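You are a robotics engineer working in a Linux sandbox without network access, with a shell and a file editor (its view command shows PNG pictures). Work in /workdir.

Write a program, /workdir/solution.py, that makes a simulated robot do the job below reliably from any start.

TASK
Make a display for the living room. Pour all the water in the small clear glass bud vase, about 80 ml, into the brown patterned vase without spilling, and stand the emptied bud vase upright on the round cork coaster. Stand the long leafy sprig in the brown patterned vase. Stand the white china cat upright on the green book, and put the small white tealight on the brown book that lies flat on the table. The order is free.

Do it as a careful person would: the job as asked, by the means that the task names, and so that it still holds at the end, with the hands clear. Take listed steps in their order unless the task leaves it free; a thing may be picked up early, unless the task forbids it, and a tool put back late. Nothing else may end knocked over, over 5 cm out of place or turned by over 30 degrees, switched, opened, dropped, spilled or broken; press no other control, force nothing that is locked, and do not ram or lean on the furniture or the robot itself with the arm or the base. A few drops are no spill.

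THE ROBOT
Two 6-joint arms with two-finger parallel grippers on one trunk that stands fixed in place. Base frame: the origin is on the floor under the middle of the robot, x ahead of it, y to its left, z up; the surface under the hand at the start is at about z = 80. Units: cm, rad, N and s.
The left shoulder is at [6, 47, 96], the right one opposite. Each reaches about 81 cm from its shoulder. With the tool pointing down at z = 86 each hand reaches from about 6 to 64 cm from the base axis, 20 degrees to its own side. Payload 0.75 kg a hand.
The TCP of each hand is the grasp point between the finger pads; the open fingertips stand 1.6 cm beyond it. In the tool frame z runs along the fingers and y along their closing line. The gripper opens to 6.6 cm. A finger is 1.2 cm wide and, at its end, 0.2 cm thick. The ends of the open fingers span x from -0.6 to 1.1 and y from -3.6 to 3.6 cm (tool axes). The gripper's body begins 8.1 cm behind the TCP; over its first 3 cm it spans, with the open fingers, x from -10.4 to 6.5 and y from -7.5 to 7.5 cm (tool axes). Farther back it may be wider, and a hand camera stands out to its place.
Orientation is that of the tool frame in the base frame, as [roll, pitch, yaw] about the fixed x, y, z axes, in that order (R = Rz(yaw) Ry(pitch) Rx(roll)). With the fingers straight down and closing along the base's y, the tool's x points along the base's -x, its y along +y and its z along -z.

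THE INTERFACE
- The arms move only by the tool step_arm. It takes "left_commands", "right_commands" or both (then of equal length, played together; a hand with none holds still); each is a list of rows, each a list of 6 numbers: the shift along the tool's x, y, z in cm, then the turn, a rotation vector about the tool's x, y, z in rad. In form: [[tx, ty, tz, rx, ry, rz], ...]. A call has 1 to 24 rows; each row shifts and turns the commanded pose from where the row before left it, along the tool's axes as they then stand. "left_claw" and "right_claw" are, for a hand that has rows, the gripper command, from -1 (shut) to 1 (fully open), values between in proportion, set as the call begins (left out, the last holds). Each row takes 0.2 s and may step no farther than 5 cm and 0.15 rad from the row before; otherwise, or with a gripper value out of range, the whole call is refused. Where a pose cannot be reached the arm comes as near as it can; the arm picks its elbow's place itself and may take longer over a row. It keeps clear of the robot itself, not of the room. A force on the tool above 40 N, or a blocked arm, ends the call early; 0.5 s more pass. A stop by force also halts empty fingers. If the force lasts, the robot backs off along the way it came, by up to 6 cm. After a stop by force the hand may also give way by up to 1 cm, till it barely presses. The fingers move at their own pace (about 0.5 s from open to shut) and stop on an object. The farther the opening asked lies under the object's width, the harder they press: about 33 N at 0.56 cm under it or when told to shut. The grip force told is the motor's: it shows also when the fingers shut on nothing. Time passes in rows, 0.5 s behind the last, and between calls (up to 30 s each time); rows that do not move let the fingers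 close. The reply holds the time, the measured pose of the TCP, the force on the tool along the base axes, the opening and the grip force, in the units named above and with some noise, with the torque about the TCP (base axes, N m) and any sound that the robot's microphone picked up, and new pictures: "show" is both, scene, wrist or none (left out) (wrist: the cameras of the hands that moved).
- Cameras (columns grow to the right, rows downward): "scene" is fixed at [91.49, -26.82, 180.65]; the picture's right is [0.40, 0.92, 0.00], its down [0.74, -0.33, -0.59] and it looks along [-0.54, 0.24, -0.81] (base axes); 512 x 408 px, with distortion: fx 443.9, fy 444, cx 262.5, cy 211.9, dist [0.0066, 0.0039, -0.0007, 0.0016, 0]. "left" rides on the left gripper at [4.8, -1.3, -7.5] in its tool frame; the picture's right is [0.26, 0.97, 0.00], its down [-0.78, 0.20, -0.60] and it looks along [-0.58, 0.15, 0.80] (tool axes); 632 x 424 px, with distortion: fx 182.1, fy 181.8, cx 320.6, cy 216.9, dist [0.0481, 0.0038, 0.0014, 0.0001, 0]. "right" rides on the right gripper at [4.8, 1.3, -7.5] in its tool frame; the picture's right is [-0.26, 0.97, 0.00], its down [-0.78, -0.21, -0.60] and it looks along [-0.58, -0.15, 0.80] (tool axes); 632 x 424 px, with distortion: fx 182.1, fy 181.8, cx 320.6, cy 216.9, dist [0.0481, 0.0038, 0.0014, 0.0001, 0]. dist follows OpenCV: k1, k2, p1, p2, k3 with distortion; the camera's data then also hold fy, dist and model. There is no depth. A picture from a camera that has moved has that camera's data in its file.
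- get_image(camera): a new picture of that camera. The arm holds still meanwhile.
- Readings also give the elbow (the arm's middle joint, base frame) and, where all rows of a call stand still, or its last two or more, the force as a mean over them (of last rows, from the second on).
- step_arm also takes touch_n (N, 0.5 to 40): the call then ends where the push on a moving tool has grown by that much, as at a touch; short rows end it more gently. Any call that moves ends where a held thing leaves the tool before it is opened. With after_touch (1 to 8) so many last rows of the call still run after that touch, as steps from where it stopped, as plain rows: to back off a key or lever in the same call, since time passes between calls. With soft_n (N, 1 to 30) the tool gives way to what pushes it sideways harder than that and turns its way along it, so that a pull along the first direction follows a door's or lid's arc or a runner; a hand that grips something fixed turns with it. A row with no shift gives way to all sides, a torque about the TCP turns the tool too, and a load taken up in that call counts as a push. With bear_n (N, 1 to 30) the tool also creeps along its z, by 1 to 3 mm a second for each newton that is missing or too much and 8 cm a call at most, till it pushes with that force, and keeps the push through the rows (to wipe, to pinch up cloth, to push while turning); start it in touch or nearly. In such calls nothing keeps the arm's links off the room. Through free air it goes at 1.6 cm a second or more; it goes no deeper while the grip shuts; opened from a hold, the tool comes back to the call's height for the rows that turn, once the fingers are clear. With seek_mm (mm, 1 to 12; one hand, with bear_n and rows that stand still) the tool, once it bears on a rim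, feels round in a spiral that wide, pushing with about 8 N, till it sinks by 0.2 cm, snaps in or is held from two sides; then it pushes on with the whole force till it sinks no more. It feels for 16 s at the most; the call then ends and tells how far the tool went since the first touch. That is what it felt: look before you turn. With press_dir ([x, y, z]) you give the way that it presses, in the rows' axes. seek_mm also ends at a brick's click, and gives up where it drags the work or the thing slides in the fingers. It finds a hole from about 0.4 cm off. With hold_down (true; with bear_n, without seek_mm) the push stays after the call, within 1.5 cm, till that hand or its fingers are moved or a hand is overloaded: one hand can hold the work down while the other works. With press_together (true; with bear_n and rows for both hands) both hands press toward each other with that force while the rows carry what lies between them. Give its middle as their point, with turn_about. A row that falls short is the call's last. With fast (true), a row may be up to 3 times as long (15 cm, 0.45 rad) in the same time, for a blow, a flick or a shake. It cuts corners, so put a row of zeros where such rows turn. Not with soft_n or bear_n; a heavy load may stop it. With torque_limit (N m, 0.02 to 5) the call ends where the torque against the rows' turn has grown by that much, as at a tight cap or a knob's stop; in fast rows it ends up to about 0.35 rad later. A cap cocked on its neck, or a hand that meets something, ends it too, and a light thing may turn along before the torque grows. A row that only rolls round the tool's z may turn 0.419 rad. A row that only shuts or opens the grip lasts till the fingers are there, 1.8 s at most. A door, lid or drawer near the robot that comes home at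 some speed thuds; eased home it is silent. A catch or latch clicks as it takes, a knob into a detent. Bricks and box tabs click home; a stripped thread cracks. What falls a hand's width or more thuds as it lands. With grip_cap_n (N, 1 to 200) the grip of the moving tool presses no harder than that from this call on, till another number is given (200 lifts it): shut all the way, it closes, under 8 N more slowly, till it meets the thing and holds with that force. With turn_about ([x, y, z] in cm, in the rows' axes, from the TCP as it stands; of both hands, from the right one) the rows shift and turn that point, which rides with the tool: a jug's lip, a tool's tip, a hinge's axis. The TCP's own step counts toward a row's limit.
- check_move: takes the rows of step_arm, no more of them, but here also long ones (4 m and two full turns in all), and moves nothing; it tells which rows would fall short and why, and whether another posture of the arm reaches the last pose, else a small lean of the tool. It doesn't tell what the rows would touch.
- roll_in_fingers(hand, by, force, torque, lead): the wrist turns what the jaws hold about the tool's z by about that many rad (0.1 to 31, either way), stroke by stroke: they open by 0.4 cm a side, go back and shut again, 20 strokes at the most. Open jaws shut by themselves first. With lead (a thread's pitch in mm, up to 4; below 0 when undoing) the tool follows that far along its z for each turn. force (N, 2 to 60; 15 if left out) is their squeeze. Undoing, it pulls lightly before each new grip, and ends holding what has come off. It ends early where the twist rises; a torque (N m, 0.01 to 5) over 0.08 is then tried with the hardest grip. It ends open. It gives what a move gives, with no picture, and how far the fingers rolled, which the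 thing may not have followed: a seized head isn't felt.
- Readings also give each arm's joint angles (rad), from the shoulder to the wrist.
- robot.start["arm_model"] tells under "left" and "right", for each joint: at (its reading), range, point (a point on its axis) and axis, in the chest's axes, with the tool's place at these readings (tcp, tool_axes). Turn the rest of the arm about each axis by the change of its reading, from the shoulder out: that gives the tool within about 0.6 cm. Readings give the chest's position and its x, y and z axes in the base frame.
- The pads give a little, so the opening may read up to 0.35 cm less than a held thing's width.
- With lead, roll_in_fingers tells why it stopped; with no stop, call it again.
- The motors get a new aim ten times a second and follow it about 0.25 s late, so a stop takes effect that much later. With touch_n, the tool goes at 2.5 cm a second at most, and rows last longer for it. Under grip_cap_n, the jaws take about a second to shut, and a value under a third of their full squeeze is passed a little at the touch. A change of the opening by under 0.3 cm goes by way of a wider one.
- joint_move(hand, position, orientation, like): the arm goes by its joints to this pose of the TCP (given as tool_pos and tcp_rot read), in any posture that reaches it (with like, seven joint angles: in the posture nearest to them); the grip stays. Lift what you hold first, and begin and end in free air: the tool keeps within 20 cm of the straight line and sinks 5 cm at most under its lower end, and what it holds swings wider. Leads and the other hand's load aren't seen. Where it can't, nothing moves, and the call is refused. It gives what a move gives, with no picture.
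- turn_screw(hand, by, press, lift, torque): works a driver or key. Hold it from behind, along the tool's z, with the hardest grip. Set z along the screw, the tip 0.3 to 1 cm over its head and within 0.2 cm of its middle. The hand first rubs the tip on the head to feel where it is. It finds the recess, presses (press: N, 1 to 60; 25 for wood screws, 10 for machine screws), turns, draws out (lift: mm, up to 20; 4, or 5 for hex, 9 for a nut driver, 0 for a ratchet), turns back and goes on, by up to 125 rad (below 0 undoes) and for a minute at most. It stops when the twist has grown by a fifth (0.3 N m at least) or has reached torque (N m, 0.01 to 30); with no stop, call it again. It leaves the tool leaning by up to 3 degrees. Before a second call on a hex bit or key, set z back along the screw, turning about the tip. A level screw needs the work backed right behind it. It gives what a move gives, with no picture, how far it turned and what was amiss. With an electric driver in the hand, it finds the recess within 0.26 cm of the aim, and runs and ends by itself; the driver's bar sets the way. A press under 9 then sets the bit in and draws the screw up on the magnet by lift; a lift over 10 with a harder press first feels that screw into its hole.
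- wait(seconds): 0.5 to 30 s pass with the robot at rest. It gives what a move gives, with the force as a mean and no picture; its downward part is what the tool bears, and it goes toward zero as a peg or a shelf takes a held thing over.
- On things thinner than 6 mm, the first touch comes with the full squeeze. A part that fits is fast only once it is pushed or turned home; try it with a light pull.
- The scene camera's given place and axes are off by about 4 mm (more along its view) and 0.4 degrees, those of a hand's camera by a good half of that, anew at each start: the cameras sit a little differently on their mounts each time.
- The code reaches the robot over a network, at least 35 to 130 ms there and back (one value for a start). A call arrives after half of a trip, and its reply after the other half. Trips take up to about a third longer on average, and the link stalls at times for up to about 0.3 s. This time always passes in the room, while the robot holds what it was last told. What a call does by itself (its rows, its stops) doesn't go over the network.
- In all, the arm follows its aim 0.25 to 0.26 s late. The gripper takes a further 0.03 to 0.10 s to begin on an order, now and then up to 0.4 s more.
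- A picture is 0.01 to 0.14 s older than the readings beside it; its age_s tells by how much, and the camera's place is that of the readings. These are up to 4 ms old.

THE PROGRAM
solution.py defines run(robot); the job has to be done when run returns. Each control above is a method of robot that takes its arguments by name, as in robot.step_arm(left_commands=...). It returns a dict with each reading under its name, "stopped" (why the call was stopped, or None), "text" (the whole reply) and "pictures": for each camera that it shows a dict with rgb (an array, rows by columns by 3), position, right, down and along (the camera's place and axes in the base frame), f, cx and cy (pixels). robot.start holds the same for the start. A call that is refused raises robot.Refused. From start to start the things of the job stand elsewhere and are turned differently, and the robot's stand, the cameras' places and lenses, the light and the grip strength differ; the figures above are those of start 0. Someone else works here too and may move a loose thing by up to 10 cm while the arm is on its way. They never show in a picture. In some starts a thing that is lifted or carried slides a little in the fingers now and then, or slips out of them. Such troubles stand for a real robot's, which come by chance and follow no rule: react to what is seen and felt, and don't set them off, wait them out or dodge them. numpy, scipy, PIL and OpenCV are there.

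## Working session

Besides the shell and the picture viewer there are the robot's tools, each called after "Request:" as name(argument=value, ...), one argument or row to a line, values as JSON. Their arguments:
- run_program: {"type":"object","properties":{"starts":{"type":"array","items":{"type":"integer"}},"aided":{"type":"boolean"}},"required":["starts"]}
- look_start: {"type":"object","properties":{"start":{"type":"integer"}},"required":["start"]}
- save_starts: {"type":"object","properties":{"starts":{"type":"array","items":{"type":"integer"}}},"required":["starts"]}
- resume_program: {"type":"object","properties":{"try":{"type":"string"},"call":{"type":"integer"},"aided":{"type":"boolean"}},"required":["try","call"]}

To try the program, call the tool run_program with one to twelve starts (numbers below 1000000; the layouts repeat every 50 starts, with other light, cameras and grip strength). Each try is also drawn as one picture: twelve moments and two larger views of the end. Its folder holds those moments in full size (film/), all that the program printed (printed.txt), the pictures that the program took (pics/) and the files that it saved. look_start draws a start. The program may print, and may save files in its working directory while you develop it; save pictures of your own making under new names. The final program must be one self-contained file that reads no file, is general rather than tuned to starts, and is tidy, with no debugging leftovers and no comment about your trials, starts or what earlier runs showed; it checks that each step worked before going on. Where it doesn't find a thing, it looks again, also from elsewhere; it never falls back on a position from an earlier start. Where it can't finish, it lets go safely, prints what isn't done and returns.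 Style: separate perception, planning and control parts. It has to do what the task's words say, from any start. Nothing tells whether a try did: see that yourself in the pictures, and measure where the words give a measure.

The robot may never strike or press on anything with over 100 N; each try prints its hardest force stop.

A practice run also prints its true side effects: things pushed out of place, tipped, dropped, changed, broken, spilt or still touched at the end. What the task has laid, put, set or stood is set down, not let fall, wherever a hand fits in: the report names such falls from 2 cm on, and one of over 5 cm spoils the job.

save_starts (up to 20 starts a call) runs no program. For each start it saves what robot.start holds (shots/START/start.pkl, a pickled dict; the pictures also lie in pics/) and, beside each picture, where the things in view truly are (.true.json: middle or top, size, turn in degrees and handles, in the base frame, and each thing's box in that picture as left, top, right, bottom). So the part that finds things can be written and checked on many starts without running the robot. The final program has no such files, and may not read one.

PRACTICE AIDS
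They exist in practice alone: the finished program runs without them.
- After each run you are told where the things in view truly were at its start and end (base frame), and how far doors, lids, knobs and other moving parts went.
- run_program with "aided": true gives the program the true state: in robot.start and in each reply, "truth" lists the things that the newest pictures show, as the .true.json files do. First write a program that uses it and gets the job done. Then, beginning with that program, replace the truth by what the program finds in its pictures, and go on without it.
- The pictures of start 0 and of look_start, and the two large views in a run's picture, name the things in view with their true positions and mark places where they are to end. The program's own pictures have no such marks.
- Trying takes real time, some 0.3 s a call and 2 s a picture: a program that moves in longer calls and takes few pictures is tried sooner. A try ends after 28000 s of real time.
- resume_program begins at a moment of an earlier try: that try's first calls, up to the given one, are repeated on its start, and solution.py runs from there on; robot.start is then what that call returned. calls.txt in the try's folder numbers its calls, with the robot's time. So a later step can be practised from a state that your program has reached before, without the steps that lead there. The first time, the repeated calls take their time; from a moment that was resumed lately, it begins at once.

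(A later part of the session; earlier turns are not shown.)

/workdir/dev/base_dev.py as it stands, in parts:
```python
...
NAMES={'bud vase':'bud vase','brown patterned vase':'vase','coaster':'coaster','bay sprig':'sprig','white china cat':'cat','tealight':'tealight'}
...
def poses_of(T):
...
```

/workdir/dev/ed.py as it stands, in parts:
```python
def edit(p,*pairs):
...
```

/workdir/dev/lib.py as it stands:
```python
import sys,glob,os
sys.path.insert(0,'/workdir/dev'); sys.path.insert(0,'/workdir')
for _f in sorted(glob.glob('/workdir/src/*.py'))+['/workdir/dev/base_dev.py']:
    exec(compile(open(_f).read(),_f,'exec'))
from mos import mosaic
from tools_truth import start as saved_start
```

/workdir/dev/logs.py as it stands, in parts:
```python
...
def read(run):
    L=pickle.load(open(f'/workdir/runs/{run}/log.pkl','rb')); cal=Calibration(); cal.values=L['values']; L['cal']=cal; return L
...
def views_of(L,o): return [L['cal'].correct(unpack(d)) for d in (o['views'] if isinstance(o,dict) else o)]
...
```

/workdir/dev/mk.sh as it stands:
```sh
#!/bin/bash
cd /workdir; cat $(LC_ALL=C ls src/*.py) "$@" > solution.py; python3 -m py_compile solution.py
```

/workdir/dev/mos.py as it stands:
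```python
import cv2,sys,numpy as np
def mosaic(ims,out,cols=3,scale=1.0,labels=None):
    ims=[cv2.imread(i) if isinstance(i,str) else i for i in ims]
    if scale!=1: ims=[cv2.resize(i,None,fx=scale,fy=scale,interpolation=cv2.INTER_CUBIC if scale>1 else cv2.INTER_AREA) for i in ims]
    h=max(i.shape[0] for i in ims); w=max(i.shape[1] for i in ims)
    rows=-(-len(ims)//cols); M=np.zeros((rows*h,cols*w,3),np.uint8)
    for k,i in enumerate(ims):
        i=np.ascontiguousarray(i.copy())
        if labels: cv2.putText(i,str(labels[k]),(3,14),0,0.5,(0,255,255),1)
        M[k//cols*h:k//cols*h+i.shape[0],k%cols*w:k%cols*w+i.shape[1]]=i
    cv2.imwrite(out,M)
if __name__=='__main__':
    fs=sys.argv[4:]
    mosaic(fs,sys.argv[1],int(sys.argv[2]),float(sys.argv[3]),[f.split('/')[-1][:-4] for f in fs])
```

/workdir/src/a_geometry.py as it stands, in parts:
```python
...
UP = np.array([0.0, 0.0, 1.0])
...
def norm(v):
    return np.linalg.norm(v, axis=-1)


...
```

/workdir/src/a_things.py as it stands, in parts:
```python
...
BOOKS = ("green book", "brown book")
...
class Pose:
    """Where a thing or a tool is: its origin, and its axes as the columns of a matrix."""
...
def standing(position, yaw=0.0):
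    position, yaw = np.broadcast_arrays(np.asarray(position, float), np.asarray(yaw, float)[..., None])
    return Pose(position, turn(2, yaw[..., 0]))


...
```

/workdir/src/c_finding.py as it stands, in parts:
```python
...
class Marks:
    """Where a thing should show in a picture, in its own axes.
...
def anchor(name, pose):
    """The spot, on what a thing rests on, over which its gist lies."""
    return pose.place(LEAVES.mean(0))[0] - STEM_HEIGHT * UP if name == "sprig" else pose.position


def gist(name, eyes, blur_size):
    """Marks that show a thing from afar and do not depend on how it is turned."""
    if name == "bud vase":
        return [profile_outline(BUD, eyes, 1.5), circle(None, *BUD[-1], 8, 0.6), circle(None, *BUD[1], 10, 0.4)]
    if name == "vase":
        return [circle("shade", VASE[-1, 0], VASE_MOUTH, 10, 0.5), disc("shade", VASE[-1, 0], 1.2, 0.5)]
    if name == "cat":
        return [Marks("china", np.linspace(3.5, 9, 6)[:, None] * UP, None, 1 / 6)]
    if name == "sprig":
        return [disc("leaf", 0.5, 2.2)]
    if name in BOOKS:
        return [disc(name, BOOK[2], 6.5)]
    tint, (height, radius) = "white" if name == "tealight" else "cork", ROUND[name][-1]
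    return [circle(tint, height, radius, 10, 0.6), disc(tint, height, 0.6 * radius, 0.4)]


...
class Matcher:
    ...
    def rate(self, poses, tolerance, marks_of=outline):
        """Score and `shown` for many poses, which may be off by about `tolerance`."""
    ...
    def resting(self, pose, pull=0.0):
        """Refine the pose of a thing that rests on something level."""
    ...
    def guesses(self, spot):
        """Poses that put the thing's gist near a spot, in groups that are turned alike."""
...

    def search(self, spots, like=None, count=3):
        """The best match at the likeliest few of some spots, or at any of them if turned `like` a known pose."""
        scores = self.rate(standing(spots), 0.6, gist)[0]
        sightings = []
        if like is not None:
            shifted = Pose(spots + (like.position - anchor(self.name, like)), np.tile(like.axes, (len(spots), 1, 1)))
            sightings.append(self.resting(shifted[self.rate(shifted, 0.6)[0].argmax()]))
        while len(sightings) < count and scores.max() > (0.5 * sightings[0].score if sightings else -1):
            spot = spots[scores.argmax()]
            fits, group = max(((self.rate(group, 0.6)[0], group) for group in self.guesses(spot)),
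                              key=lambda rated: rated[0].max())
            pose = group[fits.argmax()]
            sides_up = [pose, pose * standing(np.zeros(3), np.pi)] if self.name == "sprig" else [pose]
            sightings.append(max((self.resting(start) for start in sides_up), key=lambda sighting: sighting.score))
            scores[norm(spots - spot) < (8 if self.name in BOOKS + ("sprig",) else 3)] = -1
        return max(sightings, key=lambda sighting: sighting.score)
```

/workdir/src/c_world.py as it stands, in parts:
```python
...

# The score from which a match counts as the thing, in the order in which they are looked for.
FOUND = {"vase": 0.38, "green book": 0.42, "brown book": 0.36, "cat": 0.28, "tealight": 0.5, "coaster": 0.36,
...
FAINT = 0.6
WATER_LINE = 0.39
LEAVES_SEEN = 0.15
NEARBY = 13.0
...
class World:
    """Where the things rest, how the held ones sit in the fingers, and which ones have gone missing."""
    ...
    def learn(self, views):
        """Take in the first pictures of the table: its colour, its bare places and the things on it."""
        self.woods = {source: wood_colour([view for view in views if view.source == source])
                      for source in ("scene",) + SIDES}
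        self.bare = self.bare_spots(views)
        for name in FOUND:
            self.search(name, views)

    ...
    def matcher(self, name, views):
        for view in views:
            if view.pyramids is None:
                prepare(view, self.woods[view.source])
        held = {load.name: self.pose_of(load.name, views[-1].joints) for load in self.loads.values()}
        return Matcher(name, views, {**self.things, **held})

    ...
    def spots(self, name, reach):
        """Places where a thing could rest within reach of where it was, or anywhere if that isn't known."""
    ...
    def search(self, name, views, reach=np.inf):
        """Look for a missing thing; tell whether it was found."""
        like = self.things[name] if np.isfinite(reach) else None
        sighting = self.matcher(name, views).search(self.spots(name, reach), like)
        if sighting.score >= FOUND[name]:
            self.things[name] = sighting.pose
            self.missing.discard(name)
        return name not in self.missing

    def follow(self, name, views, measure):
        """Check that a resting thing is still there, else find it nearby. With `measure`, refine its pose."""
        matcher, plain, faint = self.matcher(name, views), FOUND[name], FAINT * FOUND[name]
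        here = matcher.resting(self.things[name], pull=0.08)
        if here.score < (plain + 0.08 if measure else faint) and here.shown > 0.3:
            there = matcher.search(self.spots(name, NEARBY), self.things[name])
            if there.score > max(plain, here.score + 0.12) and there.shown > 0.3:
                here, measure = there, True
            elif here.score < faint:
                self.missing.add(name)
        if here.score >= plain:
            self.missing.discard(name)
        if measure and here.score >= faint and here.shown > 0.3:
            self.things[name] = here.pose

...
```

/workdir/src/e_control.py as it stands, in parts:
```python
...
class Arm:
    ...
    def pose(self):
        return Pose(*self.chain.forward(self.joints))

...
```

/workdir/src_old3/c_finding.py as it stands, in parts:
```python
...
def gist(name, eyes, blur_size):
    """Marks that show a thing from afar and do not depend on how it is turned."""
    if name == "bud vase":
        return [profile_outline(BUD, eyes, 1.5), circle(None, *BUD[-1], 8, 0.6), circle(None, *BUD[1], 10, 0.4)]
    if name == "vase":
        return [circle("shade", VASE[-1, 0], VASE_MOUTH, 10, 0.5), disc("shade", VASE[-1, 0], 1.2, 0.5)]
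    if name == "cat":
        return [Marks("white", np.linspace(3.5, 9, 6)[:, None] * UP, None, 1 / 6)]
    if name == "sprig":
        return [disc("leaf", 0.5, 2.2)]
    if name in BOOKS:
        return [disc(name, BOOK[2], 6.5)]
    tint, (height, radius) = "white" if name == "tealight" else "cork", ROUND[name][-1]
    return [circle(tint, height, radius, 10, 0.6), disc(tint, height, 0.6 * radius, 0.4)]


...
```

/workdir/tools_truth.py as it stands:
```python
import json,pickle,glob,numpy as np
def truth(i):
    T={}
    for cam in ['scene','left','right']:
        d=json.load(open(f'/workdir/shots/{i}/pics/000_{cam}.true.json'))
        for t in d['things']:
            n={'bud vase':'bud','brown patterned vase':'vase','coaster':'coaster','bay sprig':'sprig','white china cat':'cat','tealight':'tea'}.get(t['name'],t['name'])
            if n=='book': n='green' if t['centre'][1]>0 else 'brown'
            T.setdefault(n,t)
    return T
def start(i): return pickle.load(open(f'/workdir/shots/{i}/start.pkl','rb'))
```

```bash
cd /workdir && cat dev/l1.py dev/fake.py dev/harness.py dev/ed.py; ls runs
```

```text
# the survey's search again, from logs: score of the find and of the best wrong place
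from logs import *
for run in sys.argv[1:]:
    L=read(run); vs=views_of(L,L['survey']); w=World(L['cal']); t=time.process_time(); w.learn(vs); t=time.process_time()-t; T=poses_of({NAMES.get(a,a):x for a,x in L['truth0'].items()}); out=[]
    for n in FOUND:
        if n in w.missing: out.append(f'{n} MISSING'); continue
        m=w.matcher(n,vs); p=w.things[n]; sp=w.spots(n,np.inf); bad=m.search(sp[norm((sp-anchor(n,p))[:,:2])>(14 if n in BOOKS+('sprig',) else 6)])
        out.append(f'{n[:4]} {m.resting(p).score:.2f}/{bad.score if apart(n,bad.pose,p)>3 else -1:.2f} e{norm((p.position-T[n].position)[:2]):.1f}')
    print(run[4:],f'{t:.0f}s',' '.join(out),flush=True)
# kinematic stand-in for the robot with mocked perception, to catch programming errors before a try
from lib import *
import lib, json, os, traceback
def free_inverse(ch,p,A,near):
    g=lib.__dict__; lo,hi,sw=g['JOINT_LOW'],g['JOINT_HIGH'],g['STRAIGHT_WRIST']
    g['JOINT_LOW'],g['JOINT_HIGH'],g['STRAIGHT_WRIST']=lo-0.11,hi+0.11,0
    qs=[ch.inverse(p,A,b) for b in (1.,-1.)]
    g['JOINT_LOW'],g['JOINT_HIGH'],g['STRAIGHT_WRIST']=lo,hi,sw
    return min(qs,key=lambda q:np.nan_to_num(np.abs(q-near).sum(),nan=np.inf))
WIDTH={'cat':3.85,'tealight':3.65,'bud vase':1.6,'sprig':0.44}
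class Fake:
    class Refused(Exception): pass
    def __init__(s,i,seed=None):
        s.start=saved_start(i); s.r=dict(s.start); s.q={k:from_reading(k,s.r[k+'_joint angles']) for k in SIDES}
        s.q={k:q-Arm(None,k).lag(q)[0] for k,q in s.q.items()}
        s.n=s.p=0; s.W=saved_world(i); s.held={}; s.low=(9,''); s.rng=np.random.default_rng(seed); s.move=None if seed is None else s.rng.choice(list(HANDLING)+['vase','coaster'])
        s.notes=[]; s.act={}
    def real(s,k):
        a=Arm(None,k); a.payload=HANDLING[s.held[k][0]].mass if k in s.held else 0
        sag,fr=a.lag(s.q[k]); s.act[k]=np.clip(s.act.get(k,s.q[k]+sag),s.q[k]+sag-fr,s.q[k]+sag+fr); return s.act[k]
    def tool(s,k): return Pose(*NOMINAL[k].forward(s.real(k)))
    def out(s,text=''):
        s.n+=1
        for k in SIDES: s.r[k+'_joint angles']=to_reading(k,s.real(k))
        s.r['stopped']=None; s.r['text']=text; return dict(s.r)
    def joint_move(s,hand,position,orientation,like): s.q[hand]=from_reading(hand,like); return s.out()
    def wait(s,seconds): s.r['t']+=seconds; return s.out()
    def get_image(s,camera): s.p+=1; return {'pictures':s.start['pictures']}
    def disturb(s,side):
        if s.move is None or any(n==s.move for n,_ in s.held.values()): return
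        p=s.W[s.move]; mid=p.place(surface(s.move)).mean(0)
        if norm(s.tool(side).position-mid)<(22 if s.move=='vase' else 14):
            for _ in range(50):
                new=p.shifted(s.rng.uniform(5,10)*heading(np.array(s.rng.uniform(0,6.3)))); pts=new.place(surface(s.move))
                if pts[:,0].min()>27 and all(obstacle(n,o).distance(pts).min()>2 for n,o in s.W.items() if n!=s.move):
                    s.W[s.move]=new; s.notes.append(f'moved {s.move} {(new.position-p.position)[:2]}'); break
            s.move=None
    def step_arm(s,**k):
        for side in SIDES:
            if side+'_claw' in k:
                o=3.3*(k[side+'_claw']+1); t=s.tool(side)
                if side in s.held and o>WIDTH[s.held[side][0]]+0.2: s.held.pop(side)
                if o<0.1:
                    for n,w in WIDTH.items():
                        pts=s.W[n].place(np.linspace(0,{'sprig':19,'bud vase':12,'cat':9,'tealight':1}[n],40)[:,None]*UP)
                        if norm(pts-t.place([0.37,0,0.8])).min()<1.5: o=w; s.held[side]=(n,t.inverse()*s.W[n])
                s.r[side+'_opening']=o
            for row in k.get(side+'_commands',[]):
                assert norm(np.array(row[:3]))<=5 and norm(np.array(row[3:]))<=0.15
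                p,A=NOMINAL[side].forward(s.q[side]); q=free_inverse(NOMINAL[side],p+A@row[:3],A@from_rotvec(row[3:]),s.q[side])
                if not np.isfinite(q).all(): s.notes.append(f'!!! unreachable row {s.q[side]}'); return s.out('out of reach')
                if np.abs(q-s.q[side]).max()>0.5: s.notes.append(f'!!! jump {s.q[side]} {q}')
                s.q[side]=q; s.r['t']+=0.2; s.real(side)
                if side in s.held: s.W[s.held[side][0]]=s.tool(side)*s.held[side][1]
                for n,o in s.W.items():
                    if all(n!=h for h,_ in s.held.values()):
                        c=Space(NOMINAL[side],{n:obstacle(n,o)},6,(),(n,)).clearance(s.real(side))[0]
                        s.low=min(s.low,(round(float(c),2),n))
            if side+'_commands' in k: s.disturb(side)
        s.r['t']+=0.6
        return s.out()
def mock(f):
    Calibration.fit=lambda s,v:True
    Rig.look=lambda s,c:(setattr(f,'p',f.p+1),type('V',(),dict(joints=s.joints,source=c)))[1]
    def learn(s,views):
        s.things=dict(f.W); s.missing=set(); g=level_grid((32,66),(-40,20),2.0,TABLE).reshape(-1,3)
        s.bare=g[np.min([obstacle(n,p).distance(g+0.3*UP) for n,p in f.W.items()],0)>4]
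    def search(s,name,views,reach=np.inf): s.things[name]=f.W[name]; s.missing.discard(name); return True
    def follow(s,name,views,measure):
        p=f.W[name]
        if name!='sprig': p=standing(at_height(p.position,s.things[name].position[2]),bearing(p.axes[:,0]))
        s.things[name]=p
    def follow_load(s,side,views): s.loads[side].pose=s.tool(side,views[-1].joints).inverse()*f.W[s.loads[side].name]
    World.learn,World.search,World.follow,World.follow_load=learn,search,follow,follow_load
    World.water_line=lambda s,v:0.0; World.leaves_over_vase=lambda s,v:1.0
PICK=Job.pick
if __name__=='__main__':
    for a in sys.argv[1:]:
        i,_,seed=a.partition(':'); f=Fake(int(i),int(seed) if seed else None); mock(f); t=time.process_time()
        picks=[]; Job.pick=lambda s,n,u,*a_: (lambda r:(picks.append(n[0]+r[0].upper()+('*' if u.__name__ in ('offer','to_middle') else '')),r)[1])(PICK(s,n,u,*a_))
        try: run(f)
        except Exception: traceback.print_exc()
        W=f.W; off=[round(float(norm((W[a_].position-W[b].position)[:2])),1) for a_,b in list(GOALS.items())+[('sprig','vase')]]
        print(a,'calls',f.n,'pics',f.p,'t',round(f.r['t']),'cpu',round(time.process_time()-t),'low',f.low,'off',off,*picks,f.notes[:4],flush=True)


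# ---------------- development harness ----------------
import pickle, time, copy, traceback
np.set_printoptions(precision=2, suppress=True, linewidth=200)
cv2.setNumThreads(1)
LOG = dict(calls=[], obs=[], survey=[], trace=[])
NOW = dict(truth={}, n=0, t=0.0)
def say(*a):
    LOG['trace'].append(f"[{NOW['n']} {NOW['t']:.0f}s] " + ' '.join(str(x) for x in a))
def pack(v):
    d = dict(v.__dict__); d['horizon'] = d['free'] = d['pyramids'] = None; return d
def state(w):
    return dict(things={n: tuple(p) for n, p in w.things.items()}, loads={s: (l.name, tuple(l.pose), tuple(l.origin)) for s, l in w.loads.items()},
                missing=set(w.missing), planted=w.planted)
def wrap(cls, name, before=None, after=None):
    inner = getattr(cls, name)
    def outer(self, *a, **k):
        token = before(self, *a, **k) if before else None
        result = inner(self, *a, **k)
        if after: after(self, token, result, *a, **k)
        return result
    setattr(cls, name, outer)
def _called(self, token, reply, name, **k):
    NOW['n'] += 1; NOW['t'] = reply.get('t', NOW['t'])
    for t in reply.get('truth', []) or []:
        n = t['name']
        if n == 'book': n = 'green book' if t['centre'][1] > 0 else 'brown book'
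        NOW['truth'][n] = dict(t, call=NOW['n'])
    LOG['calls'].append((name, k, {a: b for a, b in reply.items() if a not in ('pictures',)}, {s: (a.wanted, a.aim) for s, a in self.arms.items()}))
    if NOW['n'] > 520: raise RuntimeError('too many calls')
    if reply.get('stopped'): say('STOPPED', reply['stopped'])
    if 'heard' in reply.get('text', ''): say('HEARD', reply['text'][reply['text'].index('heard'):][:80].replace('\n', ' '))
    if 'out of reach' in reply.get('text', ''): say('OUT OF REACH')
wrap(Rig, 'call', after=_called)
SC = []
wrap(Matcher, 'resting', after=lambda s, t, r, pose, pull=0.0: pull and SC.append(f'{s.name[:5]} {r.score:.2f}/{r.shown:.1f}/{apart(s.name, pose, r.pose):.1f}'))
wrap(Matcher, 'held', after=lambda s, t, r, pose, pivot: SC.append(f'HELD {s.name[:5]} {r.score:.2f}/{r.shown:.1f}/{apart(s.name, pose, r.pose):.1f} d={(pose.inverse() * r.pose).position} r={np.degrees(to_rotvec((pose.inverse() * r.pose).axes))}'))
wrap(Matcher, 'search', after=lambda s, t, r, *a, **k: SC.append(f'SEARCH {s.name[:7]} {r.score:.2f}/{r.shown:.1f} at {r.pose.position}'))
def _obs_after(self, token, result, views, focus):
    LOG['obs'].append(dict(n=NOW['n'], views=[pack(v) for v in views], before=token, after=state(self), focus=focus, truth=copy.deepcopy(NOW['truth']), shift=result))
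    say(f'obs#{len(LOG["obs"]) - 1}', focus, f'shift {result:.2f} missing {self.missing or ""}\n      ', ' | '.join(SC)); SC.clear()
wrap(World, 'observe', before=lambda s, *a: state(s), after=_obs_after)
def _search_after(self, token, result, name, views, reach=np.inf):
    if reach is not np.inf or LOG['survey']:
        LOG['obs'].append(dict(n=NOW['n'], views=[pack(v) for v in views], before=token, after=state(self), focus=('search', name), truth=copy.deepcopy(NOW['truth']), shift=reach))
    say('search', name, result, ' | '.join(SC)); SC.clear()
wrap(World, 'search', before=lambda s, *a, **k: state(s), after=_search_after)
def _learn_after(self, token, result, views):
    LOG.update(survey=[pack(v) for v in views], woods=self.woods, values=self.calibration.values, bare=self.bare, truth0=copy.deepcopy(NOW['truth']), state0=state(self))
wrap(World, 'learn', after=_learn_after)
wrap(Calibration, 'fit', after=lambda s, t, r, v: say('calibration', r, np.degrees(s.values[6:12]), np.degrees(s.values[23:29])))
wrap(World, 'water_line', after=lambda s, t, r, v: say(f'water line {r:.2f}'))
def _leaves(s, t, r, views):
    LOG['obs'].append(dict(n=NOW['n'], views=[pack(v) for v in views], before=state(s), after=state(s), focus=('leaves',), truth=copy.deepcopy(NOW['truth']), shift=r))
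    say(f'leaves {r:.2f}')
wrap(World, 'leaves_over_vase', after=_leaves)
def _show(a):
    return [getattr(x, '__name__', getattr(x, 'side', x)) if not isinstance(x, (Load, np.ndarray)) else '.' for x in a]
for _name in ('survey', 'take', 'pick', 'rake', 'lift', 'line_up', 'set_down', 'let_go', 'move', 'pour', 'tip', 'plant', 'recover', 'finish', 'review'):
    wrap(Job, _name, before=(lambda n: lambda s, *a, **k: say('>>', n, *_show(a)))(_name))
wrap(Job, 'watch', after=lambda s, t, r, side, *a, **k: r or say('no watch', side))
wrap(Job, 'reach_for', after=lambda s, t, r, arm, load, press: say('reach_for', r, 'opening', arm.opening, 'q', arm.joints))
_attempt = Job.attempt
def attempt(self, action, *arguments):
    def traced(*a):
        try: action(*a)
        except Trouble as e:
            say('TROUBLE', e, '@', ' < '.join(f.name for f in traceback.extract_tb(e.__traceback__)[::-1] if f.name not in ('outer', 'traced'))); raise
    return _attempt(self, traced, *arguments)
Job.attempt = attempt
_run = run
def run(robot):
    for t in robot.start.get('truth', []) or []:
        NOW['truth'][t['name'] if t['name'] != 'book' else 'green book' if t['centre'][1] > 0 else 'brown book'] = dict(t, call=0)
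    try:
        _run(robot)
    except Exception:
        say('CRASH', traceback.format_exc()); print(traceback.format_exc()[-600:])
    say('cpu', round(time.process_time()))
    pickle.dump(LOG, open('log.pkl', 'wb')); open('trace.txt', 'w').write('\n'.join(LOG['trace']) + '\n')
def edit(p,*pairs):
    p='/workdir/'+p; s=open(p).read()
    for a,b in pairs:
        if isinstance(a,tuple):
            i=s.index(a[0]); j=s.index(a[1],i) if a[1] else len(s); s=s[:i]+b+s[j:]
        else:
            assert s.count(a)==1,(s.count(a),a); s=s.replace(a,b)
    open(p,'w').write(s)
003_start0
004_start0
004_start2
004_start3
004_start5
005_start3
005_start9
006_start3
006_start9
007_start3
007_start9
008_start3
008_start9
009_start5
009_start9
010_start0
010_start1
010_start11
010_start13
010_start15
010_start16
010_start2
010_start3
010_start4
010_start6
010_start7
010_start8
011_start0
011_start1
012_start0
012_start10
012_start13
012_start19
012_start2
012_start24
012_start28
012_start3
012_start32
012_start36
012_start5
012_start7
```

```bash
cd /workdir/dev && cat logs.py lib.py && cat > l2.py <<'EOF'
# rank of the true place in the cat's gist, for gist variants
from logs import *
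import lib
def G(tint,zs,n=6):
    return [Marks(tint, np.linspace(*zs,n)[:, None] * UP, None, 1 / n)]
V={'white':lambda *a:G('white',(3.5,9)),'china':lambda *a:G('china',(3.5,9)),
   'both':lambda *a:[replace(m,weights=m.weights/2) for m in G('white',(3.5,9))+G('china',(3.5,9))]}
for run in sys.argv[1:]:
    L=read(run); vs=views_of(L,L['survey']); w=World(L['cal']); w.woods=L['woods']; T=poses_of({NAMES.get(a,a):x for a,x in L['truth0'].items()})
    w.things={n:T[n] for n in ('vase','green book','brown book')}; w.missing=set()
    m=w.matcher('cat',vs); sp=w.spots('cat',np.inf); d=norm((sp-T['cat'].position)[:,:2]); out=[]
    for k,g in V.items():
        s=m.rate(standing(sp),0.6,g)[0]; j=np.where(d>3,s,-1).argmax(); i=np.where(d<=3,s,-1).argmax()
        out.append(f'{k} {s[i]:.2f}(e{d[i]:.1f})/{s[j]:.2f}@{sp[j,:2].round()}')
    print(run[4:],*out,flush=True)
EOF
export OMP_NUM_THREADS=1 OPENBLAS_NUM_THREADS=1; time python3 l2.py $(cd ../runs; ls -d 012_*)
```

```text
from lib import *
import copy
def read(run):
    L=pickle.load(open(f'/workdir/runs/{run}/log.pkl','rb')); cal=Calibration(); cal.values=L['values']; L['cal']=cal; return L
def world_at(L,st):
    w=World(L['cal']); w.woods=L['woods']; w.bare=L['bare']
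    w.things={n:Pose(*p) for n,p in st['things'].items()}; w.loads={s:Load(n,Pose(*p),Pose(*o)) for s,(n,p,o) in st['loads'].items()}
    w.missing=set(st['missing']); w.planted=st['planted']; return w
def views_of(L,o): return [L['cal'].correct(unpack(d)) for d in (o['views'] if isinstance(o,dict) else o)]
def gamma(im,g=0.75): return (255*(im/255.)**g).astype(np.uint8)
def draw(w,v,names=None,scale=1):
    im=cv2.resize(gamma(v.rgb),None,fx=scale,fy=scale,interpolation=cv2.INTER_CUBIC)
    for n in names or list(w.things)+[l.name for l in w.loads.values()]:
        p=w.pose_of(n,v.joints); eyes=p.inverse().place(v.position)
        for m in outline(n,eyes,0.1):
            if m.tangents is None: continue
            pts=p.place(m.points[0] if m.points.ndim==3 else m.points)
            for u in v.project(pts):
                if np.abs(u).max()<2000: cv2.circle(im,tuple(np.rint((u+0.5)*scale-0.5).astype(int).tolist()),0 if scale<2 else 1,(255,0,255),-1)
    return im
def job_at(L,k,when='after'):
    o=L['obs'][k]; start={}
    for c in L['calls'][:o['n']]: start.update(c[2])
    job=Job(type('R',(),dict(start=start,Refused=Exception))); job.rig.calibration=L['cal']; job.world=world_at(L,o[when]); job.planner=Planner(job.arms,job.world); return job
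if __name__=='__main__':
    L=read(sys.argv[1]); ims=[]
    srcs=sys.argv[3].split(',') if len(sys.argv)>3 else CAMERAS
    for k in sys.argv[2].split(','):
        o=L['obs'][int(k)]; w=world_at(L,o['after'])
        for v in views_of(L,o):
            if v.source in srcs:
                im=draw(w,v,[] if len(sys.argv)>5 else None) if len(sys.argv)<=5 else gamma(v.rgb); cv2.putText(im,f'{k} {v.source} {o["focus"]}',(5,18),0,0.5,(255,255,0),1); ims.append(im[...,::-1])
    mosaic(ims,'/workdir/view/a.png',int(sys.argv[4]) if len(sys.argv)>4 else 3)
import sys,glob,os
sys.path.insert(0,'/workdir/dev'); sys.path.insert(0,'/workdir')
for _f in sorted(glob.glob('/workdir/src/*.py'))+['/workdir/dev/base_dev.py']:
    exec(compile(open(_f).read(),_f,'exec'))
from mos import mosaic
from tools_truth import start as saved_start
start0 white 0.88(e1.6)/0.73@[30. 22.] china 0.76(e2.0)/0.64@[30. 22.] both 0.77(e2.0)/0.66@[30. 16.]
start10 white 0.92(e1.4)/0.75@[56. 46.] china 0.74(e1.4)/0.84@[ 24. -55.] both 0.81(e1.2)/0.71@[ 24. -55.]
start13 white 0.84(e1.4)/0.81@[38. 10.] china 0.77(e1.0)/0.83@[ 24. -54.] both 0.75(e1.0)/0.75@[38. 10.]
start19 white 0.86(e1.4)/0.75@[43. 14.] china 0.73(e1.1)/0.71@[42. 14.] both 0.78(e1.1)/0.72@[43. 14.]
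start2 white 0.80(e2.2)/0.78@[38.  8.] china 0.79(e2.0)/0.71@[38.  8.] both 0.76(e2.5)/0.74@[38.  8.]
start24 white 0.91(e1.0)/0.76@[34.  8.] china 0.75(e1.9)/0.66@[34.  2.] both 0.81(e1.0)/0.71@[34.  8.]
start28 white 0.80(e1.7)/0.66@[69. 10.] china 0.79(e1.5)/0.62@[49. -7.] both 0.76(e1.5)/0.58@[34.  7.]
start3 white 0.88(e1.7)/0.70@[69.  2.] china 0.71(e1.6)/0.59@[ 24. -55.] both 0.79(e1.7)/0.59@[67. 42.]
start32 white 0.86(e0.9)/0.69@[34. 22.] china 0.70(e1.1)/0.62@[ 24. -48.] both 0.78(e0.9)/0.65@[34. 22.]
start36 white 0.93(e1.6)/0.73@[48.  8.] china 0.77(e1.9)/0.81@[ 27. -56.] both 0.82(e1.5)/0.68@[ 27. -56.]
start5 white 0.93(e0.3)/0.69@[38. 11.] china 0.72(e1.2)/0.65@[ 28. -49.] both 0.81(e0.3)/0.66@[38. 11.]
start7 white 0.78(e0.9)/0.71@[69.  6.] china 0.79(e1.6)/0.60@[34.  6.] both 0.77(e0.9)/0.61@[38. 10.]
real	0m18.723s
user	0m16.316s
sys	0m1.912s
```

```bash
cd /workdir/dev && python3 - <<'EOF'
from ed import edit
edit('src/c_finding.py',('''[Marks("china", np.linspace(3.5, 9, 6)''','''[Marks("white", np.linspace(3.5, 9, 6)'''),
 ('''    def search(self, spots, like=None, count=3):
        """The best match at the likeliest few of some spots, or at any of them if turned `like` a known pose."""
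        scores = self.rate(standing(spots), 0.6, gist)[0]
        sightings = []
''','''    def search(self, spots, like=None):
        """The best match at the likeliest few of some spots, or at any of them if turned `like` a known pose."""
        scores = self.rate(standing(spots), 0.6, gist)[0]
        sightings, count = [], 6 if like is None else 3
'''))
EOF
sed -i 's/out.append(f.{n\[:4\]} {m.resting(p).score:.2f}\/{bad.score if apart(n,bad.pose,p)>3 else -1:.2f} e{norm((p.position-T\[n\].position)\[:2\]):.1f}.)/out.append(f"{n[:4]} {m.resting(p).score:.2f}\/{bad.score if apart(n,bad.pose,p)>3 else -1:.2f}{bad.pose.position[:2].round() if bad.score>FOUND[n] and apart(n,bad.pose,p)>3 else str()} e{norm((p.position-T[n].position)[:2]):.1f}")/' l1.py; cat l1.py
export OMP_NUM_THREADS=1 OPENBLAS_NUM_THREADS=1; R=($(cd ../runs; ls -d 012_*)); (python3 l1.py ${R[@]:0:6} > /tmp/a.txt &  python3 l1.py ${R[@]:6} > /tmp/b.txt; wait); cat /tmp/a.txt /tmp/b.txt
```

```text
# the survey's search again, from logs: score of the find and of the best wrong place
from logs import *
for run in sys.argv[1:]:
    L=read(run); vs=views_of(L,L['survey']); w=World(L['cal']); t=time.process_time(); w.learn(vs); t=time.process_time()-t; T=poses_of({NAMES.get(a,a):x for a,x in L['truth0'].items()}); out=[]
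    for n in FOUND:
        if n in w.missing: out.append(f'{n} MISSING'); continue
        m=w.matcher(n,vs); p=w.things[n]; sp=w.spots(n,np.inf); bad=m.search(sp[norm((sp-anchor(n,p))[:,:2])>(14 if n in BOOKS+('sprig',) else 6)])
        out.append(f"{n[:4]} {m.resting(p).score:.2f}/{bad.score if apart(n,bad.pose,p)>3 else -1:.2f}{bad.pose.position[:2].round() if bad.score>FOUND[n] and apart(n,bad.pose,p)>3 else str()} e{norm((p.position-T[n].position)[:2]):.1f}")
    print(run[4:],f'{t:.0f}s',' '.join(out),flush=True)
Still running in the background as job /tmp/bash_jobs.1000/f4c5df892733 (pid 6451).
```

```bash
cat /tmp/a.txt /tmp/b.txt; ls /tmp/bash_jobs.1000/f4c5df892733; cat /tmp/bash_jobs.1000/f4c5df892733/rc; ps aux --sort=-%cpu | head -5
```

```text
start0 67s vase 0.64/0.09 e0.3 gree 0.63/0.38 e0.6 brow 0.53/0.25 e0.3 cat 0.53/0.13 e0.5 teal 0.73/0.51[58. 52.] e0.3 coas 0.65/0.34 e0.2 spri 0.58/0.22 e0.3 bud  0.44/0.12 e0.3
start10 58s vase 0.65/0.08 e0.6 gree 0.65/0.46[65. 53.] e0.6 brow 0.53/0.34 e0.3 cat 0.57/0.16 e0.5 teal 0.69/0.55[57. 47.] e0.6 coas 0.67/0.32 e0.6 spri 0.60/0.22 e0.6 bud  0.43/0.12 e0.6
start13 62s vase 0.66/0.09 e0.4 gree 0.66/0.48[66. 53.] e0.3 brow 0.54/0.20 e0.4 cat 0.57/0.18 e0.7 teal 0.73/0.55[58. 47.] e0.4 coas 0.66/0.33 e0.4 spri 0.60/0.23 e0.5 bud  0.43/0.12 e0.7
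start19 54s vase 0.67/0.10 e0.2 gree 0.67/0.43[66. 53.] e0.3 brow 0.54/0.30 e0.2 cat 0.56/0.15 e0.4 teal 0.74/0.53[58. 47.] e0.2 coas 0.66/0.34 e0.2 spri 0.58/0.21 e0.2 bud  0.41/0.11 e0.1
start2 51s vase 0.68/0.08 e0.5 gree 0.67/0.43[65. 48.] e0.6 brow 0.55/0.26 e0.3 cat 0.55/0.15 e0.8 teal 0.74/0.54[57. 42.] e0.5 coas 0.67/0.31 e0.3 spri 0.60/0.22 e0.6 bud  0.43/0.13 e0.3
start24 48s vase 0.69/0.07 e0.1 gree 0.66/0.44[66. 48.] e0.3 brow 0.52/0.25 e0.2 cat 0.53/0.14 e0.3 teal 0.73/0.53[58. 42.] e0.1 coas 0.67/0.34 e0.2 spri 0.59/0.23 e0.3 bud  0.44/0.15 e0.3
start28 68s vase 0.68/0.09 e0.4 gree 0.66/0.37 e0.3 brow 0.53/0.32 e0.6 cat 0.51/0.14 e0.4 teal 0.73/0.53[58. 52.] e0.4 coas 0.66/0.35 e0.4 spri 0.57/0.23 e0.3 bud  0.43/0.12 e0.4
start3 60s vase 0.64/0.06 e0.3 gree 0.66/0.45[66. 48.] e0.3 brow 0.53/0.24 e0.4 cat 0.53/0.16 e0.1 teal 0.70/0.51[58. 42.] e0.3 coas 0.68/0.31 e0.3 spri 0.59/0.22 e0.3 bud  0.42/0.13 e0.4
start32 59s vase 0.66/0.08 e0.6 gree 0.67/0.40 e0.8 brow 0.54/0.34 e0.6 cat 0.56/0.13 e0.8 teal 0.71/0.52[59. 52.] e0.6 coas 0.65/0.34 e0.6 spri 0.60/0.23 e0.8 bud  0.44/0.11 e0.5
start36 56s vase 0.64/0.06 e0.3 gree 0.66/0.45[70. 48.] e0.2 brow 0.56/0.23 e0.3 cat 0.58/0.16 e0.4 teal 0.73/0.54[62. 42.] e0.3 coas 0.66/0.19 e0.4 spri 0.59/0.23 e0.3 bud  0.39/0.12 e0.5
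start5 52s vase 0.65/0.09 e0.8 gree 0.62/0.45[72. 53.] e1.0 brow 0.53/0.25 e0.8 cat 0.53/0.15 e0.9 teal 0.72/0.53[64. 47.] e0.7 coas 0.62/-1.00 e0.8 spri 0.58/0.22 e0.7 bud  0.41/0.12 e0.7
start7 49s vase 0.65/0.10 e0.3 gree 0.67/0.46[66. 53.] e0.1 brow 0.53/0.24 e0.4 cat 0.52/0.16 e0.4 teal 0.73/0.52[58. 47.] e0.3 coas 0.66/0.31 e0.3 spri 0.58/0.23 e0.1 bud  0.42/0.13 e0.2
pid
rc
stderr
stdout
waiter
0
USER       PID %CPU %MEM    VSZ   RSS TTY      STAT START   TIME COMMAND
root         1  0.2  0.3  67936 13500 ?        S<Ll 14:04   1:21 /process_api --firecracker-init --addr 0.0.0.0:2024 --max-ws-buffer-size 32768 --block-local-connections --log-vsock-port 5002 --control-vsock-port 5001 --listen-vsock-port 2024 --tcp-readiness-only --auth-required
root      5104  0.2  0.0      0     0 ?        I    19:56   0:18 [kdamond.0]
root        51  0.1  0.0      0     0 ?        S    14:04   0:29 [kswapd0]
```

```bash
cd /workdir/dev && python3 - <<'EOF'
from ed import edit
edit('src/c_finding.py',(('''    def search(self, spots, like=None):''',None),'''    def search(self, spots, enough, like=None):
        """The best match at the likeliest few of some spots, or at any of them if turned `like` a known pose."""
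        scores = self.rate(standing(spots), 0.6, gist)[0]
        sightings = []
        if like is not None:
            shifted = Pose(spots + (like.position - anchor(self.name, like)), np.tile(like.axes, (len(spots), 1, 1)))
            sightings.append(self.resting(shifted[self.rate(shifted, 0.6)[0].argmax()]))
        for _ in range(6 if like is None else 3):
            spot = spots[scores.argmax()]
            fits, group = max(((self.rate(group, 0.6)[0], group) for group in self.guesses(spot)),
                              key=lambda rated: rated[0].max())
            pose = group[fits.argmax()]
            sides_up = [pose, pose * standing(np.zeros(3), np.pi)] if self.name == "sprig" else [pose]
            sightings += [self.resting(start) for start in sides_up]
            best = max(sightings, key=lambda sighting: sighting.score)
            scores[norm(spots - spot) < (8 if self.name in BOOKS + ("sprig",) else 3)] = -1
            if best.score >= enough or scores.max() < 0.5 * best.score:
                break
        return best
'''))
edit('src/c_world.py',(('''# The score from which a match''','''WATER_LINE ='''),'''# The score from which a match counts as the thing near where it was, in the order in which they are looked for.
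FOUND = {"vase": 0.38, "green book": 0.42, "brown book": 0.36, "cat": 0.28, "tealight": 0.5, "coaster": 0.36,
         "sprig": 0.34, "bud vase": 0.3}
# The score from which it counts anywhere on the table.
SURE = {"vase": 0.45, "green book": 0.53, "brown book": 0.42, "cat": 0.38, "tealight": 0.6, "coaster": 0.46,
        "sprig": 0.44, "bud vase": 0.3}
# The share of the first score which is enough just where the thing is expected.
FAINT = 0.6
'''),
('''search(self.spots(name, reach), like)
        if sighting.score >= FOUND[name]:''','''search(self.spots(name, reach), SURE[name], like)
        if sighting.score >= (SURE if like is None else FOUND)[name]:'''),
('''matcher.search(self.spots(name, NEARBY), self.things[name])''','''matcher.search(self.spots(name, NEARBY), SURE[name], self.things[name])'''))
EOF
cat > l1.py <<'EOF'
# the survey's search again, from logs
from logs import *
for run in sys.argv[1:]:
    L=read(run); vs=views_of(L,L['survey']); w=World(L['cal']); t=time.process_time(); w.learn(vs); t=time.process_time()-t; T=poses_of({NAMES.get(a,a):x for a,x in L['truth0'].items()}); out=[]
    for n in FOUND:
        if n in w.missing: out.append(f'{n} MISSING'); continue
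        m=w.matcher(n,vs); p=w.things[n]
        out.append(f"{n[:4]} {m.resting(p).score:.2f} e{norm((p.position-T[n].position)[:2]):.1f}")
    print(run[4:],f'{t:.0f}s',' '.join(out),flush=True)
EOF
export OMP_NUM_THREADS=1 OPENBLAS_NUM_THREADS=1; R=($(cd ../runs; ls -d 012_*)); (python3 l1.py ${R[@]:0:6} > /tmp/a.txt &  python3 l1.py ${R[@]:6} > /tmp/b.txt; wait); cat /tmp/a.txt /tmp/b.txt
```

```text
start0 17s vase 0.64 e0.3 gree 0.63 e0.6 brow 0.53 e0.3 cat 0.53 e0.6 teal 0.73 e0.3 coas 0.65 e0.2 spri 0.58 e0.3 bud  0.44 e0.3
start10 17s vase 0.65 e0.6 gree 0.65 e0.6 brow 0.53 e0.3 cat 0.57 e0.5 teal 0.69 e0.6 coas 0.67 e0.6 spri 0.60 e0.6 bud  0.43 e0.6
start13 16s vase 0.66 e0.4 gree 0.66 e0.3 brow 0.54 e0.4 cat 0.57 e0.7 teal 0.73 e0.4 coas 0.66 e0.4 spri 0.60 e0.5 bud  0.43 e0.7
start19 16s vase 0.67 e0.2 gree 0.67 e0.3 brow 0.54 e0.2 cat 0.56 e0.3 teal 0.74 e0.2 coas 0.66 e0.2 spri 0.58 e0.2 bud  0.41 e0.1
start2 16s vase 0.68 e0.5 gree 0.67 e0.6 brow 0.55 e0.3 cat 0.55 e0.8 teal 0.74 e0.5 coas 0.67 e0.3 spri 0.60 e0.6 bud  0.43 e0.3
start24 16s vase 0.69 e0.1 gree 0.66 e0.3 brow 0.52 e0.2 cat 0.53 e0.3 teal 0.73 e0.1 coas 0.66 e0.2 spri 0.59 e0.3 bud  0.44 e0.3
start28 17s vase 0.68 e0.4 gree 0.66 e0.3 brow 0.53 e0.6 cat 0.51 e0.4 teal 0.73 e0.4 coas 0.66 e0.4 spri 0.57 e0.3 bud  0.43 e0.4
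start3 16s vase 0.64 e0.3 gree 0.66 e0.3 brow 0.53 e0.4 cat 0.53 e0.1 teal 0.70 e0.3 coas 0.68 e0.3 spri 0.59 e0.3 bud  0.42 e0.4
start32 16s vase 0.66 e0.6 gree 0.67 e0.8 brow 0.54 e0.6 cat 0.56 e0.8 teal 0.71 e0.6 coas 0.65 e0.6 spri 0.60 e0.8 bud  0.44 e0.5
start36 16s vase 0.64 e0.3 gree 0.66 e0.2 brow 0.56 e0.3 cat 0.58 e0.4 teal 0.73 e0.3 coas 0.66 e0.4 spri 0.59 e0.3 bud  0.39 e0.5
start5 15s vase 0.65 e0.8 gree 0.62 e1.0 brow 0.53 e0.8 cat 0.53 e0.8 teal 0.72 e0.7 coas 0.62 e0.8 spri 0.58 e0.7 bud  0.41 e0.7
start7 16s vase 0.65 e0.3 gree 0.67 e0.1 brow 0.53 e0.4 cat 0.52 e0.4 teal 0.73 e0.3 coas 0.66 e0.3 spri 0.58 e0.1 bud  0.42 e0.2
```

```bash
cd /workdir/dev && export OMP_NUM_THREADS=1 OPENBLAS_NUM_THREADS=1; (timeout 560 python3 fake.py 0 2 5 7 10 > /tmp/a.txt 2>&1 &  timeout 560 python3 fake.py 36 19 3:1 1:2 20:3 > /tmp/b.txt 2>&1; wait); cat /tmp/a.txt /tmp/b.txt
```

```text
0 calls 115 pics 91 t 329 cpu 10 low (1.13, 'sprig') off [0.0, 0.0, 0.0, 0.1] cL tR bR sR []
2 calls 128 pics 97 t 356 cpu 12 low (1.84, 'vase') off [0.0, 0.0, 0.0, 0.0] cL tR bR sL* sR []
Trouble: the sprig could not be brought within reach.
Trouble: the sprig could not be brought within reach.
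Trouble: the sprig could not be brought within reach.
Trouble: the sprig could not be brought within reach.
Not done: stand the sprig in the vase.
5 calls 198 pics 160 t 619 cpu 18 low (1.84, 'vase') off [0.0, 0.0, 0.0, 22.6] cL tR bR []
7 calls 128 pics 97 t 363 cpu 12 low (1.84, 'vase') off [0.0, 0.0, 0.0, 0.0] cL tR bR sL* sR []
10 calls 127 pics 97 t 363 cpu 13 low (1.84, 'vase') off [0.0, 0.0, 0.0, 0.0] cL tR bR sL* sR []
Trouble: the sprig could not be brought within reach.
Trouble: the sprig could not be brought within reach.
Trouble: the sprig could not be brought within reach.
Trouble: the sprig could not be brought within reach.
Not done: stand the sprig in the vase.
36 calls 201 pics 160 t 618 cpu 16 low (1.84, 'vase') off [0.0, 0.0, 0.0, 22.5] cL tR bR []
19 calls 127 pics 97 t 358 cpu 12 low (1.84, 'vase') off [0.0, 0.0, 0.0, 0.0] cL tR bR sL* sR []
3:1 calls 117 pics 91 t 328 cpu 10 low (1.84, 'vase') off [0.0, 0.0, 0.0, 0.1] cL tR bR sR ['moved bud vase [-3.74  9.  ]']
1:2 calls 116 pics 91 t 330 cpu 9 low (1.64, 'sprig') off [0.0, 0.0, 0.0, 0.1] cL tR bR sR ['moved coaster [ 2.63 -5.94]']
20:3 calls 114 pics 88 t 326 cpu 12 low (1.64, 'sprig') off [0.0, 0.0, 0.0, 0.1] cL tR bR sR ['moved vase [-7.11  0.88]']
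```

```bash
cd /workdir && dev/mk.sh dev/harness.py && cat dev/tr.py dev/cl.py dev/cr.py
```

```text
import sys,re
# compact trace: only focus things and oddities
def compact(run,lo=0,hi=10**6):
    lines=open(f'/workdir/runs/{run}/trace.txt').read().split('\n'); out=[]; i=0
    while i<len(lines):
        l=lines[i]; i+=1; m=re.match(r'\[(\d+) ',l)
        if not m: out.append(l[:200]) if l.strip() else None; continue
        n=int(m.group(1))
        if ' obs#' in l:
            det=lines[i].strip().split(' | '); i+=1; foc=[f[:5] for f in re.findall(r"'([a-z ]+)'",l)]
            keep=[d for d in det if d.startswith('HELD') or d.replace('SEARCH ','')[:5].split(' ')[0] in [f.split(' ')[0] for f in foc]]
            l=re.sub(r"[()']| missing $",'',l)+' :: '+' | '.join(re.sub(r' +',' ',k) for k in keep)
        if any(k in l for k in ('>> take','>> line_up','>> let_go','>> lift','>> set_down','>> survey')) or (' search ' in l and n<60): continue
        if lo<=n<=hi: out.append(re.sub(r'\(the readings.*one|; the commanded pose is now the measured one|np.float64|np.int64','',l)[:230])
    return out
if __name__=='__main__':
    print('\n'.join(compact(sys.argv[1],*map(int,sys.argv[2:]))))
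# calls listing
from logs import *
L=read(sys.argv[1]); C=L['calls']
for i in range(int(sys.argv[2])-1,int(sys.argv[3])):
    name,k,r,wa=C[i]
    if name=='get_image': continue
    side=k.get('hand') or next((s for s in SIDES if s+'_commands' in k),'right')
    q=from_reading(side,r[side+'_joint angles']); t=Pose(*L['cal'].chains[side].forward(q))
    print(i+1,name[:5],side[0],'rows',len(k.get(side+'_commands',[])),'claw',k.get(side+'_claw'),'t',r['t'],'p',t.position,'q',q,'open',r[side+'_opening'],'F',r[side+'_contact_force'],'Fo',r[OTHER[side]+'_contact_force'],(r['stopped'] or '')[:60], 'HEARD' if 'heard' in r['text'] else '', r['text'][r['text'].index('out of reach')-150:][:330] if 'out of reach' in r['text'] else '')
# crops round a thing: run name k1,k2 [plain]
from logs import *
def crop(w,v,name,overlay=True,size=240,half=8.):
    p=w.pose_of(name,v.joints); mid=p.place(surface(name)).mean(0); u=v.project(mid); r=half/v.pixel_size(mid)
    if not (0<u[0]<v.size[0] and 0<u[1]<v.size[1]): return None
    s=size/(2*r); M=np.array([[s,0,size/2-s*u[0]],[0,s,size/2-s*u[1]]]); im=cv2.warpAffine(gamma(v.rgb),M,(size,size),flags=cv2.INTER_CUBIC)
    if overlay:
        for m in outline(name,p.inverse().place(v.position),0.1):
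            if m.tangents is None: continue
            for x in v.project(p.place(m.points[0] if m.points.ndim==3 else m.points)): cv2.circle(im,tuple(np.rint(M@np.r_[x,1]).astype(int).tolist()),1,(255,0,255),-1)
    return np.ascontiguousarray(im[...,::-1])
if __name__=='__main__':
    ims=[]; name=sys.argv[1]
    for a in sys.argv[2:]:
        run,ks=a.split(':'); L=read(run)
        for k in ks.split(','):
            o=L['obs'][int(k)]; w=world_at(L,o['after'])
            for v in views_of(L,o)[-3:]:
                im=crop(w,v,name,half=14. if name=='bud vase' else 22. if name=='sprig' else 8.)
                if im is not None: cv2.putText(im,f'{run[9:]}:{k} {v.source}',(3,14),0,0.45,(0,255,255),1); ims.append(im)
    mosaic(ims,'/workdir/view/a.png',6)
```

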